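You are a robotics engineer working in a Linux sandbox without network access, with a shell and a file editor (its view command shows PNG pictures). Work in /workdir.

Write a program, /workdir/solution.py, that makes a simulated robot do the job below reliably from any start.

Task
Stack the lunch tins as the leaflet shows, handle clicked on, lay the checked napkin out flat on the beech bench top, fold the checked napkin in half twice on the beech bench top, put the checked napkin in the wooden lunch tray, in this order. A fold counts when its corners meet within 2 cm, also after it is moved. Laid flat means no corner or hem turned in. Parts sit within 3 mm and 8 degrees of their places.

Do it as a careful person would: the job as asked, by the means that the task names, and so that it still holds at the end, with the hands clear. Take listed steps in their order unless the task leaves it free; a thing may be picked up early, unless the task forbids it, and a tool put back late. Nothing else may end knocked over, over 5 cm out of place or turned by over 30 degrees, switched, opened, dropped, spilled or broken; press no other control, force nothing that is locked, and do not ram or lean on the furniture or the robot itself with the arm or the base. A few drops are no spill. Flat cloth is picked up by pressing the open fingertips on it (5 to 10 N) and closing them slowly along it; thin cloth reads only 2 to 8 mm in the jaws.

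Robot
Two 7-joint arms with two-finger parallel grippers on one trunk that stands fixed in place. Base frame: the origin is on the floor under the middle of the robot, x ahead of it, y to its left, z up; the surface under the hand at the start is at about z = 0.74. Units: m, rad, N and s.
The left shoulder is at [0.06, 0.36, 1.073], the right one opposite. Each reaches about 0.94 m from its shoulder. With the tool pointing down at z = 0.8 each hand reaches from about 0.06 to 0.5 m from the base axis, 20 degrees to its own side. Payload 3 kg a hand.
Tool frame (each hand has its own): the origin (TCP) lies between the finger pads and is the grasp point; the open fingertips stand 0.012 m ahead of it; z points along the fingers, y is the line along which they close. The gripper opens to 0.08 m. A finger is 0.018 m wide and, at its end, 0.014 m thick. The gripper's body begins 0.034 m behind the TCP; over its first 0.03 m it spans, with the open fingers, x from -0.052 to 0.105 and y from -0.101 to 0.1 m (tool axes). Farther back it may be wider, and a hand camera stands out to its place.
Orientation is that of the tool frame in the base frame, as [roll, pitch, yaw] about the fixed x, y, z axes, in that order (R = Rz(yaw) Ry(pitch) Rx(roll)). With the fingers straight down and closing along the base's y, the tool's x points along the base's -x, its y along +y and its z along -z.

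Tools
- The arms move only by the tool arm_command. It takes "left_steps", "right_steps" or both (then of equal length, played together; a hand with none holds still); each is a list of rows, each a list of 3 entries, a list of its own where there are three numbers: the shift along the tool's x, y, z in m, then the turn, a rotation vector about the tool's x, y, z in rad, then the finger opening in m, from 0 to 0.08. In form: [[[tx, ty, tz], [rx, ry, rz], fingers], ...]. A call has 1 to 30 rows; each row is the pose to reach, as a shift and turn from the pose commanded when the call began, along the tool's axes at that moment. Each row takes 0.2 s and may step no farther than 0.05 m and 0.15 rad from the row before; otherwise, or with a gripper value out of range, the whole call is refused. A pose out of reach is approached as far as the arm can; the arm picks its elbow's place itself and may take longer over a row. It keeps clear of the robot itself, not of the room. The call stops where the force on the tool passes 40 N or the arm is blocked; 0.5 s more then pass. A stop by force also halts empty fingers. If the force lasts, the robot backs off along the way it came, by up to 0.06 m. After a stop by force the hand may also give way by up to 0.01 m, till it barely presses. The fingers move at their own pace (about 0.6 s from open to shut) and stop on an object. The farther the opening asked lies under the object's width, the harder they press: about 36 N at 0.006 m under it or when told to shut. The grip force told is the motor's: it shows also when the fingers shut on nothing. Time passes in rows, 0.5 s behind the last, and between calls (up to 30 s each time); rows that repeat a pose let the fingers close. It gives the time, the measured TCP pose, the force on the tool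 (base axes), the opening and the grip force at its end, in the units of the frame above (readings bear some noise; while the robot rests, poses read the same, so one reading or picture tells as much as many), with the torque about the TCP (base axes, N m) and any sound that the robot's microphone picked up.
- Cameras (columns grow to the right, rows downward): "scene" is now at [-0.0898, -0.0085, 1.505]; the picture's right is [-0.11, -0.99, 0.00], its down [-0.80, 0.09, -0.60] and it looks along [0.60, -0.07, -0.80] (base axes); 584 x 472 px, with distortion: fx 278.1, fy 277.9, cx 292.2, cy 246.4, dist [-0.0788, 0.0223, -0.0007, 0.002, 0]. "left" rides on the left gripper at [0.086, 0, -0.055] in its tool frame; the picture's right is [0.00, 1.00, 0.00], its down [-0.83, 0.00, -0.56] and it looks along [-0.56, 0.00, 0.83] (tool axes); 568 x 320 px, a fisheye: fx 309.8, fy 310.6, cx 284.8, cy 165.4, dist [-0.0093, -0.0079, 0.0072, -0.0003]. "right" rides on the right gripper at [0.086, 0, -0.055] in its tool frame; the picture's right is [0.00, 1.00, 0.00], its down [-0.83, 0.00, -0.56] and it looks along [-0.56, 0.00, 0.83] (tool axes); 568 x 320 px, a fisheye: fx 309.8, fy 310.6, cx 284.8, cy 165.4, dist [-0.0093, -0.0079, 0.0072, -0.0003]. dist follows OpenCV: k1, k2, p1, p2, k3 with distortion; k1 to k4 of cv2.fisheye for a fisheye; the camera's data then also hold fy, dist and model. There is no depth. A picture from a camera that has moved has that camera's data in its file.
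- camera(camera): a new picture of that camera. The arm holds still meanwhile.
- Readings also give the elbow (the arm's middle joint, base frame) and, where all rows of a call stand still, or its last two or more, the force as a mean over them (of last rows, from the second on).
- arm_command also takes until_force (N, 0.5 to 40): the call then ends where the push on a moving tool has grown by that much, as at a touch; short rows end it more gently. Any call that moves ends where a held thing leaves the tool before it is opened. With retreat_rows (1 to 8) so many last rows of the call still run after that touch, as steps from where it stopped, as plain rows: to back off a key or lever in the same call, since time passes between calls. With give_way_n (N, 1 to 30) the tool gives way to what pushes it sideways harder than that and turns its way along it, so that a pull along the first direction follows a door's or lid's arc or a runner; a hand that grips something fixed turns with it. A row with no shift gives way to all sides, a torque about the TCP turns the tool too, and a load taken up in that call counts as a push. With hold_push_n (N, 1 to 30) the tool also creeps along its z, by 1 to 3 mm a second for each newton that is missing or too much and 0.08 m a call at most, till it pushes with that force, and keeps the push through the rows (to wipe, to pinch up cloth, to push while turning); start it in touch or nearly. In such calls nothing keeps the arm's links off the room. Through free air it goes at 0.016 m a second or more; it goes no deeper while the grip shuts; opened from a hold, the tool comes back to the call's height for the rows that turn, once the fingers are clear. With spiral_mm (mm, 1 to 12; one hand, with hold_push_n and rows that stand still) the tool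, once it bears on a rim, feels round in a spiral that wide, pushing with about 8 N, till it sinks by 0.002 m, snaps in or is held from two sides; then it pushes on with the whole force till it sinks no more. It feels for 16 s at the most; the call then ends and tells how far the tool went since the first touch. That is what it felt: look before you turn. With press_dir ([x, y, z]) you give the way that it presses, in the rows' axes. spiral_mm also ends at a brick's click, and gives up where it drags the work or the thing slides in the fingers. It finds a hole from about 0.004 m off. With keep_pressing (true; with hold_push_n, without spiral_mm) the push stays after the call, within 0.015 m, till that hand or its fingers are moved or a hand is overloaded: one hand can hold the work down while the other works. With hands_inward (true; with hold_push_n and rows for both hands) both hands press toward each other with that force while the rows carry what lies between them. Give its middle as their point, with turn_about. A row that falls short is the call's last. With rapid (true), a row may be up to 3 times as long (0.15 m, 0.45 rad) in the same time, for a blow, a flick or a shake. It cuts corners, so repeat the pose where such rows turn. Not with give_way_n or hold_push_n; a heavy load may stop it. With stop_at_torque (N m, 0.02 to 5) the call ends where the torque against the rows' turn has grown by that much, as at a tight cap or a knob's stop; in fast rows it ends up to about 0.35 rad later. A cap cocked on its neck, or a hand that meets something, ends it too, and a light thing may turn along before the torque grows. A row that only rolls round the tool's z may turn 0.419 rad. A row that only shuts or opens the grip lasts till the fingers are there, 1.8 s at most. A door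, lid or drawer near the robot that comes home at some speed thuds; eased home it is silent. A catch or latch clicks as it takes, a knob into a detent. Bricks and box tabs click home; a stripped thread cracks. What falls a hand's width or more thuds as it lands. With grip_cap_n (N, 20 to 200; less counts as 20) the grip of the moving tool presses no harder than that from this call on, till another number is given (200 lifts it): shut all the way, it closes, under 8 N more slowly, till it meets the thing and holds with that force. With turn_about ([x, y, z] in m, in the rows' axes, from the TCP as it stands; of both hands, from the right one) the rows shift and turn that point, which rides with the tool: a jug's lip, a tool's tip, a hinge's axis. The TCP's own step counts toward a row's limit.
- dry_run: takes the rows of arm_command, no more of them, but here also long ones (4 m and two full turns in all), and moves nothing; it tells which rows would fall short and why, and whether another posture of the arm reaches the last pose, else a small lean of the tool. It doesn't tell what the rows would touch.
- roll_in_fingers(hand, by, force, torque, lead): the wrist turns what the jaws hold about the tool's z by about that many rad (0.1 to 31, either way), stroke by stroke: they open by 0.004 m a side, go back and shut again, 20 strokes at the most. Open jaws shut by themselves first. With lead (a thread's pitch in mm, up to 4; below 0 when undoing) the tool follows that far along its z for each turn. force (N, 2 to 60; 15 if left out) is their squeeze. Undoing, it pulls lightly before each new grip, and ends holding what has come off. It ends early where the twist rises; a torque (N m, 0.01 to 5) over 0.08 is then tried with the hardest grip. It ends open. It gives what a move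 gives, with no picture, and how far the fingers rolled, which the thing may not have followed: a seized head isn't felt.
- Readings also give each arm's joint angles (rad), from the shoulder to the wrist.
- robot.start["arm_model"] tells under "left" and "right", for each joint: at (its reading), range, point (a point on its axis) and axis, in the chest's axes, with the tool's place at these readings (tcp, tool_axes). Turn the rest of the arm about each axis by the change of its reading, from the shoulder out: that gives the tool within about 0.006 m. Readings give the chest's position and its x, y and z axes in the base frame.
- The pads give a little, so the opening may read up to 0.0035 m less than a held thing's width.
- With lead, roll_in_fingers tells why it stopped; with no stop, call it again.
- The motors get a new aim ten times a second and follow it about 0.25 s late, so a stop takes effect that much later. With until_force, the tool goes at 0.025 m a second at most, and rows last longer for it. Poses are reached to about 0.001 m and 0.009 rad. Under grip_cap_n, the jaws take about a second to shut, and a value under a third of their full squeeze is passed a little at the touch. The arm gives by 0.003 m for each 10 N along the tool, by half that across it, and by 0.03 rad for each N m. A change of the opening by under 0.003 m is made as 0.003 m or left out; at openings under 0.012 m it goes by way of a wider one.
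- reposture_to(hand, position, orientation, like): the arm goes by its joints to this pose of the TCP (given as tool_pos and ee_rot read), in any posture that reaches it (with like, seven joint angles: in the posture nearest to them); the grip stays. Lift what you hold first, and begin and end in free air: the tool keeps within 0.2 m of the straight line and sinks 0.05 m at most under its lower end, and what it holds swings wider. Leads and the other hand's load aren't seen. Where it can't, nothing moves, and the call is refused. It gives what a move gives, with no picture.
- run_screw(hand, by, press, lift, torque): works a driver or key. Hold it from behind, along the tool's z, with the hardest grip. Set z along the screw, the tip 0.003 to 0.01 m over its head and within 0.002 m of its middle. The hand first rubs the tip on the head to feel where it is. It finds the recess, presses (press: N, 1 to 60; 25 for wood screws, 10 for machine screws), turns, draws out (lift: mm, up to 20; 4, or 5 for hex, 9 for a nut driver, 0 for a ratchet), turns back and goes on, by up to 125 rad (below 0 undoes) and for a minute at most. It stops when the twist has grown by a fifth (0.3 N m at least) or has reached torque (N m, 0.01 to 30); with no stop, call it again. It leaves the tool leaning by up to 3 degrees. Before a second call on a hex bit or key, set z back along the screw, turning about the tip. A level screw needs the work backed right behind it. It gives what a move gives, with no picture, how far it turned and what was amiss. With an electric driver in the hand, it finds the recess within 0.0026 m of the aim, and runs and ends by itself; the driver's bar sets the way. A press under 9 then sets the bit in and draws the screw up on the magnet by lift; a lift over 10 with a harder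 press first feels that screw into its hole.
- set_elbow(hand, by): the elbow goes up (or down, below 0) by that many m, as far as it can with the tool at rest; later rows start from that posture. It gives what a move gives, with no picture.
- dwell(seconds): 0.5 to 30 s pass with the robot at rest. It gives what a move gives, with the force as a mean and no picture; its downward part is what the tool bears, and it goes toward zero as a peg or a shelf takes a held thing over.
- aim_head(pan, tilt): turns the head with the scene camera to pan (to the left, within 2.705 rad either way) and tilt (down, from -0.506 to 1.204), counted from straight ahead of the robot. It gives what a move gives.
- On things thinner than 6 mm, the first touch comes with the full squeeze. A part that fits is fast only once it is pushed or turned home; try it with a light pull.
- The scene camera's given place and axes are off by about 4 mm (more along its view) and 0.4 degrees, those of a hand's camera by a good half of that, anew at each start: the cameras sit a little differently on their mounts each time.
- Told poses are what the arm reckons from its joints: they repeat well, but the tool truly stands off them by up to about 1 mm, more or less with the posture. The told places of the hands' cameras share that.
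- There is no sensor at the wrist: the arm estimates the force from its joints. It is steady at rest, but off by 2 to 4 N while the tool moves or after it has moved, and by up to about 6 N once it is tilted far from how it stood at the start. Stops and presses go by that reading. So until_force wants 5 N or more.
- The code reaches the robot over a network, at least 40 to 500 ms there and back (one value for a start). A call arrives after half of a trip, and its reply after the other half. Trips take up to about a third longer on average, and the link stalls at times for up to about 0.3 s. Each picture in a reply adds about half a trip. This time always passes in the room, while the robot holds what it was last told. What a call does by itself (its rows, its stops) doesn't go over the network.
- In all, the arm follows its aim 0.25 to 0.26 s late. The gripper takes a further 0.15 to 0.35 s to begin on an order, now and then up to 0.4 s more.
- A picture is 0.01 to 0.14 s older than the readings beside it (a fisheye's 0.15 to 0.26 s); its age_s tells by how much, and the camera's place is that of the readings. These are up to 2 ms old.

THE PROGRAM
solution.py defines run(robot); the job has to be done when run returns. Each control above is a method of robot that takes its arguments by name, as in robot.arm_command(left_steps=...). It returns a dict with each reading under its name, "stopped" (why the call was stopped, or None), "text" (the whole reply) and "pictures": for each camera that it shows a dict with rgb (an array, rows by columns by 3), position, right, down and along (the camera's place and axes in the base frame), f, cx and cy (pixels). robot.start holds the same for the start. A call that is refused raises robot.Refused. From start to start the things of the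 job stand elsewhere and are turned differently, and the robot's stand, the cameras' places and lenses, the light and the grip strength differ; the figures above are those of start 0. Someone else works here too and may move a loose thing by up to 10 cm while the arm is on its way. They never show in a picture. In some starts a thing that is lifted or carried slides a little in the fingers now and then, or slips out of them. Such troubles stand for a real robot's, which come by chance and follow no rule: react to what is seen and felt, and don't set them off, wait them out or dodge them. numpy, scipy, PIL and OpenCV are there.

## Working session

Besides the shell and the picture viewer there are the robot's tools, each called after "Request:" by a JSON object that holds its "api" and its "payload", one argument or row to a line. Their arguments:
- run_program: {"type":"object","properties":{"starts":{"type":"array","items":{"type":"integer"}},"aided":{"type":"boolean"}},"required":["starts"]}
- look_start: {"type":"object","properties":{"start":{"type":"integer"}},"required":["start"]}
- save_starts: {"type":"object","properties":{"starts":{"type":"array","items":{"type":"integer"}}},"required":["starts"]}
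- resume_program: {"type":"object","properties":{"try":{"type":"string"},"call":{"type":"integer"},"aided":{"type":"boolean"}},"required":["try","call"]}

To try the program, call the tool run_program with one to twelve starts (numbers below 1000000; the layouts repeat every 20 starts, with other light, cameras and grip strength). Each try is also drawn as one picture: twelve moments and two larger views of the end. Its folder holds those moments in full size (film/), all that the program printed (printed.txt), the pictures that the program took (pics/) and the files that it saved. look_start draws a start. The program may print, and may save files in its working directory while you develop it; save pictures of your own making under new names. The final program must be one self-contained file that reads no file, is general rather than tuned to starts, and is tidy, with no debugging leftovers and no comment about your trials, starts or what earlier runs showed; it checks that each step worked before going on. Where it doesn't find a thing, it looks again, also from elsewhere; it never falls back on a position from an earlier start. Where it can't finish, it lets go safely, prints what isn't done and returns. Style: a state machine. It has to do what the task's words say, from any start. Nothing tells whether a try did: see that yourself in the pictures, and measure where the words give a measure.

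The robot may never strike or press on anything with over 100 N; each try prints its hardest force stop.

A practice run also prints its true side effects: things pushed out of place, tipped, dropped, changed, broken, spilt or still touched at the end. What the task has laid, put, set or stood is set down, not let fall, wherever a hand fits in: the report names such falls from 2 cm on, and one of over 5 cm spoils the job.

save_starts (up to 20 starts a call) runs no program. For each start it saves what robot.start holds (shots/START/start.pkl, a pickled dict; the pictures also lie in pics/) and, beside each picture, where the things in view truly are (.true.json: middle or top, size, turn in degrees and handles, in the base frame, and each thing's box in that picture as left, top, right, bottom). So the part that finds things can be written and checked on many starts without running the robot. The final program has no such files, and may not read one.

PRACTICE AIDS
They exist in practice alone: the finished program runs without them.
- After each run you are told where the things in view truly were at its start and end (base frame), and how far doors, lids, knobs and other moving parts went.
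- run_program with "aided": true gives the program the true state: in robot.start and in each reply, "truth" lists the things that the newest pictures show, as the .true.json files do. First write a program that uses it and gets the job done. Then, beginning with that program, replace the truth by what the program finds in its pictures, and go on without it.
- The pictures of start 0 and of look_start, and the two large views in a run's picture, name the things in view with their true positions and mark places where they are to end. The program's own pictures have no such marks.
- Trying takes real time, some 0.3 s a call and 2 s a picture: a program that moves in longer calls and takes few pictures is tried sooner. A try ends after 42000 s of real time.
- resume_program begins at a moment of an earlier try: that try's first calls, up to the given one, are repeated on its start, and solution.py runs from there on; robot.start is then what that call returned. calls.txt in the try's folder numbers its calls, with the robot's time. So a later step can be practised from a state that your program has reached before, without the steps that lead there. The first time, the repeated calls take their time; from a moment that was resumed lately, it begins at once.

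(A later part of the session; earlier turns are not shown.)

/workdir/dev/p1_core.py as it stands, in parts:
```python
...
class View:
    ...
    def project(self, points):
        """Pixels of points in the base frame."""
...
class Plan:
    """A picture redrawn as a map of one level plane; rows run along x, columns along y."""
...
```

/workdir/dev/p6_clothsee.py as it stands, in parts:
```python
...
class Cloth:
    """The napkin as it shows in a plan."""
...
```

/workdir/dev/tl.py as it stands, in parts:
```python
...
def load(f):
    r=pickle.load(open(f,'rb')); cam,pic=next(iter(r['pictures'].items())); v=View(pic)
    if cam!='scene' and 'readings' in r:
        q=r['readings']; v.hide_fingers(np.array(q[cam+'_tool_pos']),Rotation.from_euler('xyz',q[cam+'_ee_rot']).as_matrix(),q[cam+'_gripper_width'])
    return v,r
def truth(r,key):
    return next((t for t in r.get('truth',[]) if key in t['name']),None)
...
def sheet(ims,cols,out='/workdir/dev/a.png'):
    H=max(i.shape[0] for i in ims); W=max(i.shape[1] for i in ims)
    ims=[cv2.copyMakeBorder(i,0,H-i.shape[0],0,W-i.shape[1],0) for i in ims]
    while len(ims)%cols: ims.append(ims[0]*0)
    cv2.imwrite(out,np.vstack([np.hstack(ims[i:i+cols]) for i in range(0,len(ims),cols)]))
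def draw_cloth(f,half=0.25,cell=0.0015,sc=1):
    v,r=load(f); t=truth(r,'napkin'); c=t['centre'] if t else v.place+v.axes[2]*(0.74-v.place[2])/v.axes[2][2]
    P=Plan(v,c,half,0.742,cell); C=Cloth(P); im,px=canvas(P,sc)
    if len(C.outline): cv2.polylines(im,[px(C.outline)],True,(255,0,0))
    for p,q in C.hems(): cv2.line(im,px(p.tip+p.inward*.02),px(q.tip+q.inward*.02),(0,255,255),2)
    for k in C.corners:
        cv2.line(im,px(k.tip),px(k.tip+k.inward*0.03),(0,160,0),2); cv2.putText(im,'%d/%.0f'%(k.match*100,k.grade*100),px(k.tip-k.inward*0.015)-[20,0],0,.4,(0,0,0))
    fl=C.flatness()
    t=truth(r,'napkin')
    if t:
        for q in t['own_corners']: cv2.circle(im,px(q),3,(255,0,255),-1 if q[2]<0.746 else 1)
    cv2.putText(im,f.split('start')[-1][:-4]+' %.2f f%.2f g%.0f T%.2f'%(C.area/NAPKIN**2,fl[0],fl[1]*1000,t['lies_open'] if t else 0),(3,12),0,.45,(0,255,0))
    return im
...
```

View /workdir/dev/a.png

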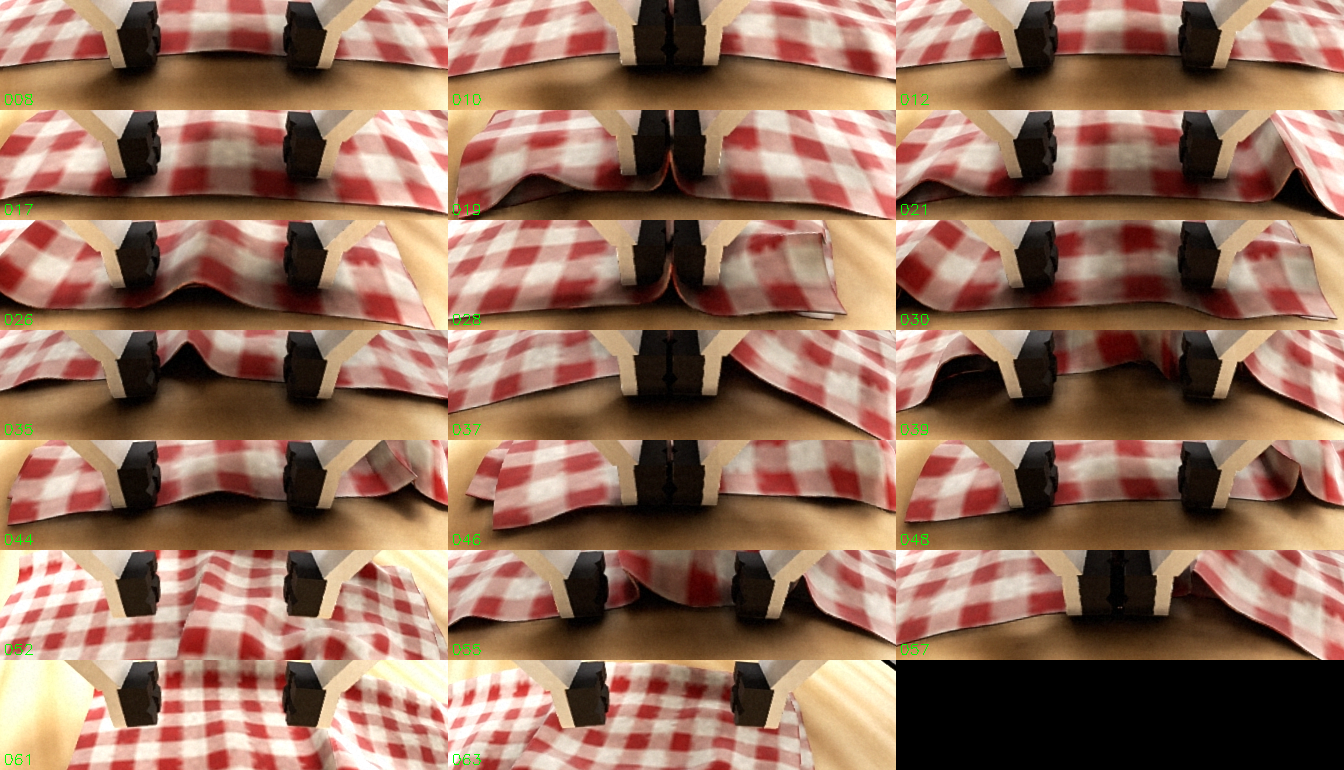

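```bash
cd /workdir/dev
for s in 2 3 12 16 1 11 17 8 0; do echo "== $s"; awk '/## flatten/{f=1} /## fold_once/{if(f){print "FOLD1"}; f=0} f' ../runs/029_start$s/log.txt | grep -E "flat\?|span|TROUBLE|press|stopped|FOLD1|flatten open" | sed -e 's/^ *//' -e 's/\[[0-9]* t=\([0-9]*\)[.0-9]*\]/@\1/' -e "s/press \[('\(.\)', \([0-9.]*\), .*/\1\2/" -e 's/flatten open \([0-9.]*\).*/\nT\1/' -e 's/flat? \(....\)[0-9]* \(...\)[0-9]* \(.....\)[0-9]* /a\1 m\2 g\3 h/' -e 's/span 0.\(...\).*/sp\1/' -e 's/TROUBLE \(.\{0,28\}\).*/!\1/' -e 's/stopped in row.*force[^0-9]*\([0-9]*\).*/STOP\1/' -e 's/@[0-9]* \([lr][0-9]\)/\1/' | tr '\n' ' ' | sed 's/ T0/\n T0/g' | cut -c1-190; echo; done
```

```text
== 2
@41 
 T0.19 a0.19 m0.0 g0.352 h0 r1.5 sp304 r4.2 sp253 r3.0 sp232 !no opposite corners were cau @134 
 T0.19 a0.19 m0.0 g0.352 h0 @147 STOP45 !stopped in row 4 (right hand @158 
 T0.20 a0.19 m0.0 g0.352 h0 r8.0 @172 STOP50 !the napkin's far end is not  @204 
 T0.15 a0.14 m0.0 g0.352 h0 r7.6 !the napkin's far end is not  @246 
 T0.18 a0.18 m0.0 g0.352 h0 r9.9 sp312 r2.3 sp368 l11.0 l2.3 @346 
 T0.46 a0.46 m0.0 g0.352 h0 @354 STOP46 !stopped in row 4 (right hand @368 
 T0.46 a0.46 m0.0 g0.352 h0 @376 STOP43 !stopped in row 4 (right hand @390 
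 T0.46 a0.46 m0.0 g0.352 h0 r1.9 

== 3
@43 
 T0.20 a0.19 m0.0 g0.352 h0 r2.0 sp397 l2.0 l3.7 l4.4 @141 
 T0.44 a0.43 m0.0 g0.352 h0 r0.0 !the napkin was not caught [] @169 
 T0.44 a0.43 m0.0 g0.352 h0 r2.4 sp403 l2.0 l2.0 @246 
 T0.81 a0.81 m0.0 g0.352 h1 r2.0 l1.7 @287 
 T0.98 a0.97 m0.7 g0.021 h2 r2.0 l1.7 @326 
 T0.98 a0.97 m0.8 g0.022 h0 r2.0 sp370 r9.5 sp330 

== 12
@41 
 T0.17 a0.15 m0.0 g0.352 h0 r2.5 sp324 r10.9 sp215 r2.0 sp394 l2.2 l1.8 @165 
 T0.97 a0.96 m0.6 g0.005 h4 FOLD1 @273 
 T0.20 a0.18 m0.0 g0.352 h0 r2.1 sp297 r2.1 sp313 r2.2 sp333 l2.2 l2.1 @390 STOP40 !stopped in row 16 (left hand 

== 16
@37 
 T0.18 a0.18 m0.0 g0.352 h0 r13.2 sp387 l2.2 l2.7 @107 
 T0.44 a0.44 m0.0 g0.352 h0 r13.2 sp367 r2.2 sp356 l2.2 l2.2 @203 
 T0.88 a0.90 m0.0 g0.006 h4 r7.0 l2.4 @238 
 T0.89 a0.91 m0.0 g0.004 h4 r2.2 l1.4 @272 
 T0.92 a0.94 m0.1 g0.022 h4 r1.6 l1.9 @306 
 T0.91 a0.93 m0.0 g0.018 h2 r2.2 l1.9 @341 
 T0.99 a1.02 m0.9 g0.007 h4 FOLD1 

== 1
@37 
 T0.20 a0.20 m0.0 g0.352 h0 r1.8 sp405 l1.8 l9.6 @105 
 T0.72 a0.74 m0.0 g0.352 h1 r2.2 l1.8 @145 
 T0.85 a0.87 m0.0 g0.352 h1 r1.6 l0.0 @174 
 T0.84 a0.86 m0.0 g0.352 h1 r1.6 l0.0 @203 
 T0.83 a0.85 m0.0 g0.352 h1 r2.0 l2.0 @240  T1.00 a1.03 m0.9 g0.009 h4 FOLD1 @310 
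 T0.35 a0.35 m0.0 g0.352 h0 r1.6 sp388 l13.2 !the left hand fell short ['l @373 
 T0.20 a0.20 m0.0 g0.352 h0 r5.6 sp235 

== 11
@39 
 T0.20 a0.19 m0.0 g0.352 h0 r0.0 r2.0 sp405 l2.0 l4.3 @130 
 T0.93 a0.95 m0.0 g0.029 h0 r2.0 sp406 l2.3 l2.0 @209 
 T0.95 a0.97 m0.0 g0.016 h3 r2.3 sp410 l2.0 l1.6 @287 
 T0.98 a1.00 m0.9 g0.010 h4 FOLD1 @360 
 T0.35 a0.34 m0.0 g0.352 h0 r1.6 sp386 l2.0 

== 17
@41 
 T0.20 a0.19 m0.0 g0.352 h0 r1.9 sp392 l1.6 l1.8 @114 
 T0.96 a0.97 m0.3 g0.012 h2 r2.1 l1.6 @154 
 T0.99 a1.00 m0.9 g0.010 h4 FOLD1 @225 
 T0.18 a0.16 m0.0 g0.352 h0 r3.7 !the napkin's far end is not  @269 
 T0.14 a0.13 m0.0 g0.352 h0 r13.7 !the napkin's far end is not  @314 
 T0.14 a0.13 m0.0 g0.352 h0 r5.4 !the napkin's far end is not  @356 
 T0.17 a0.16 m0.0 g0.352 h0 r3.6 sp267 r2.5 

== 8
@54 
 T0.20 flat? 0.2 0.0 0.352 0 r2.0 sp405 l2.2 l1.8 @133 
 T0.97 a0.97 m0.6 g0.007 h4 FOLD1 @221 
 T0.32 a0.31 m0.0 g0.352 h0 r2.0 sp404 l2.0 l1.8 @303 
 T0.61 a0.62 m0.0 g0.352 h1 r2.0 l2.0 @348 
 T0.96 a0.98 m0.6 g0.010 h4 FOLD1 

== 0
@38 
 T0.20 a0.19 m0.0 g0.352 h0 r3.8 sp267 r2.2 sp390 l2.2 l2.2 @140 
 T0.97 a0.97 m0.8 g0.006 h4 FOLD1 @214 
 T0.34 a0.32 m0.0 g0.352 h0 r0.6 r2.2 sp376 l2.2 l2.6 @303 
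 T0.28 a0.26 m0.0 g0.352 h0 r2.9 sp271 r2.9 sp383 l11.8 l8.3 
```

```bash
cd /workdir/dev; python3 - <<'E'
from tl import *
ims=[]
for s in (0,1,2,3,5,6,8,10,11,12,16,17):
    fs=sorted(glob.glob('../runs/029_start%d/*_far_end.pkl'%s))
    for f in fs[:2]:
        v,r=load(f); t=truth(r,'napkin')
        im=np.ascontiguousarray(v.rgb[::-1,::-1,::-1])
        if t:
            for k,q in enumerate(t['own_corners']):
                p=v.project(q); cv2.putText(im,str(k),(int(568-p[0]),int(320-p[1])),0,.5,(255,0,0),2)
        im=im[20:260,164:404].copy(); cv2.putText(im,f.split('start')[-1][:-12],(3,14),0,.5,(0,255,0)); ims.append(im)
sheet(ims,6)
E
```

```text
(no output)
```

View /workdir/dev/a.png

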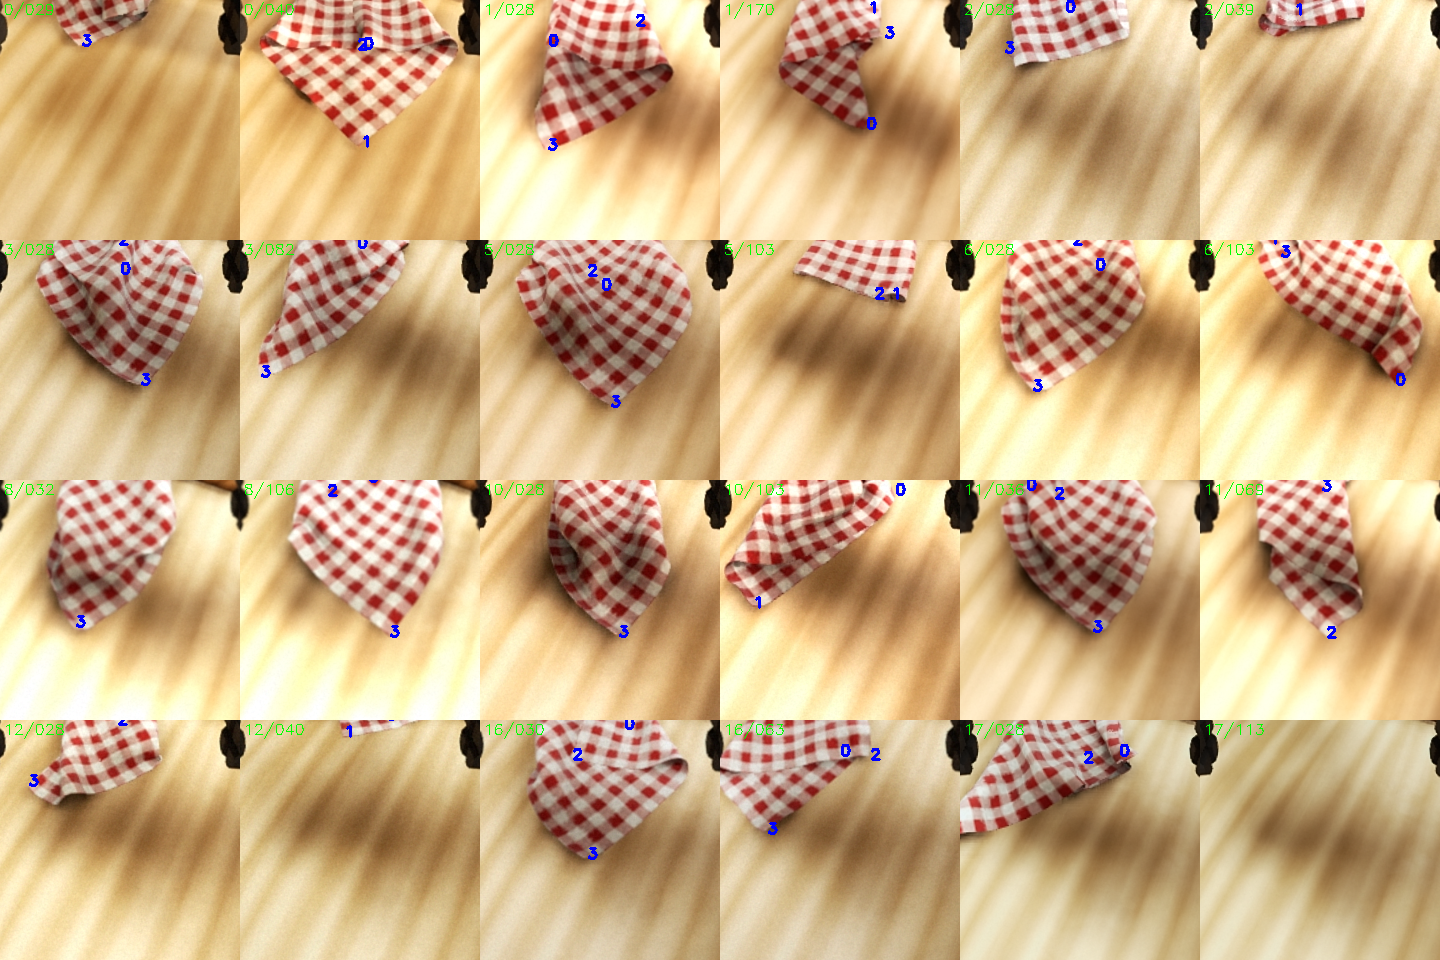

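```bash
cd /workdir/dev
python3 - <<'E'
from tl import *
ims=[]
for s,ns in ((16,(2,3,4,5,6)),(1,(1,2,4,5)),(3,(3,4,5)),(11,(1,2,3)),(17,(1,2)),(8,(3,))):
    fs=sorted(glob.glob('../runs/029_start%d/*_flatten.pkl'%s))
    for n in ns: ims.append(draw_cloth(fs[n],0.225,0.0018))
sheet(ims,6)
G=[]
for f in sorted(glob.glob('../runs/02[89]_start*/*_flatten.pkl')):
    v,r=load(f); t=truth(r,'napkin')
    if not t or t['lies_open']>0.62: continue
    C=Cloth(Plan(v,t['centre'],0.3,0.742,0.00145)); c=np.array(t['own_corners'])
    if not C.corners: G.append((-1,0,0)); continue
    k=max(C.corners,key=lambda k:k.grade); d=np.sort(np.linalg.norm(c[:,:2]-k.tip,axis=1))
    G.append((k.grade,d[0]<0.018,d[1]<0.03))
G=np.array(G); print(len(G))
for a,b in ((-2,0),(0,.2),(.2,.35),(.35,.5),(.5,.65),(.65,1)):
    m=(G[:,0]>=a)&(G[:,0]<b); print(a,b,m.sum(),'true',int(G[m,1].sum()),'double',int(G[m,2].sum()))
E
```

```text
58
-2 0 0 true 0 double 0
0 0.2 0 true 0 double 0
0.2 0.35 4 true 3 double 0
0.35 0.5 8 true 4 double 1
0.5 0.65 20 true 17 double 1
0.65 1 26 true 18 double 8
```

View /workdir/dev/a.png

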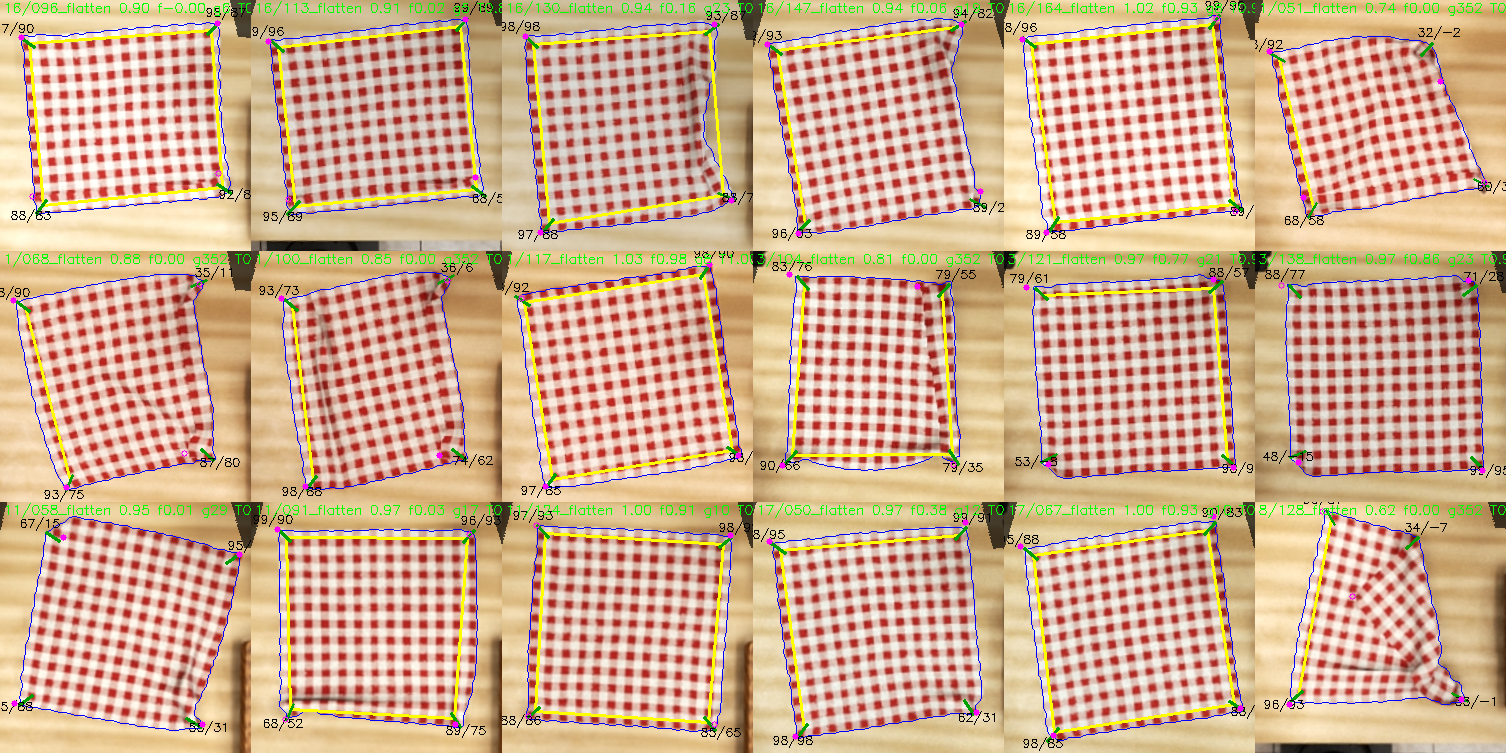

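```bash
cd /workdir; ls; ls dev; wc -l dev/p*.py
```

```text
__pycache__
dev
pics
runs
shots
solution.py
start0
a.png
b.png
build.sh
dbg.py
ed.py
exp1.py
last.sh
layouts.py
lg.sh
lib0.py
m.py
mont.png
mont.py
old_p6_v1.py
old_p7_v2.py
old_p7_v3.py
old_p7_v4.py
p1_core.py
p2_arms.py
p3_room.py
p4_partsee.py
p5_tins.py
p6_clothsee.py
p7_napkin.py
p8_tray.py
p9_job.py
t_bias.py
t_d.py
t_dims.py
t_find.py
t_fit.py
t_h2.py
t_h3.py
t_h4.py
t_h5.py
t_handle.py
t_heap.py
t_held.py
t_hem.py
t_inhand.py
t_leaf.py
t_lid2.py
t_mock.py
t_pair.py
t_plan.py
t_plan2.py
t_raw.py
t_room.py
t_seg.py
t_show.py
t_show2.py
t_smoke.py
t_sv.py
t_tray.py
t_z.py
tl.py
vis.py
x_29.py
x_30.py
x_33.py
x_all.py
x_cloth2.py
x_cloth3.py
x_f1.py
x_f2.py
x_f3.py
x_f4.py
x_f5.py
x_f6.py
x_k1.py
x_lib.py
x_nap.py
x_r1.py
x_room.py
x_survey.py
x_t1.py
x_t2.py
  250 dev/p1_core.py
   99 dev/p2_arms.py
  117 dev/p3_room.py
  212 dev/p4_partsee.py
  312 dev/p5_tins.py
  171 dev/p6_clothsee.py
  591 dev/p7_napkin.py
   73 dev/p8_tray.py
  116 dev/p9_job.py
 1941 total
```

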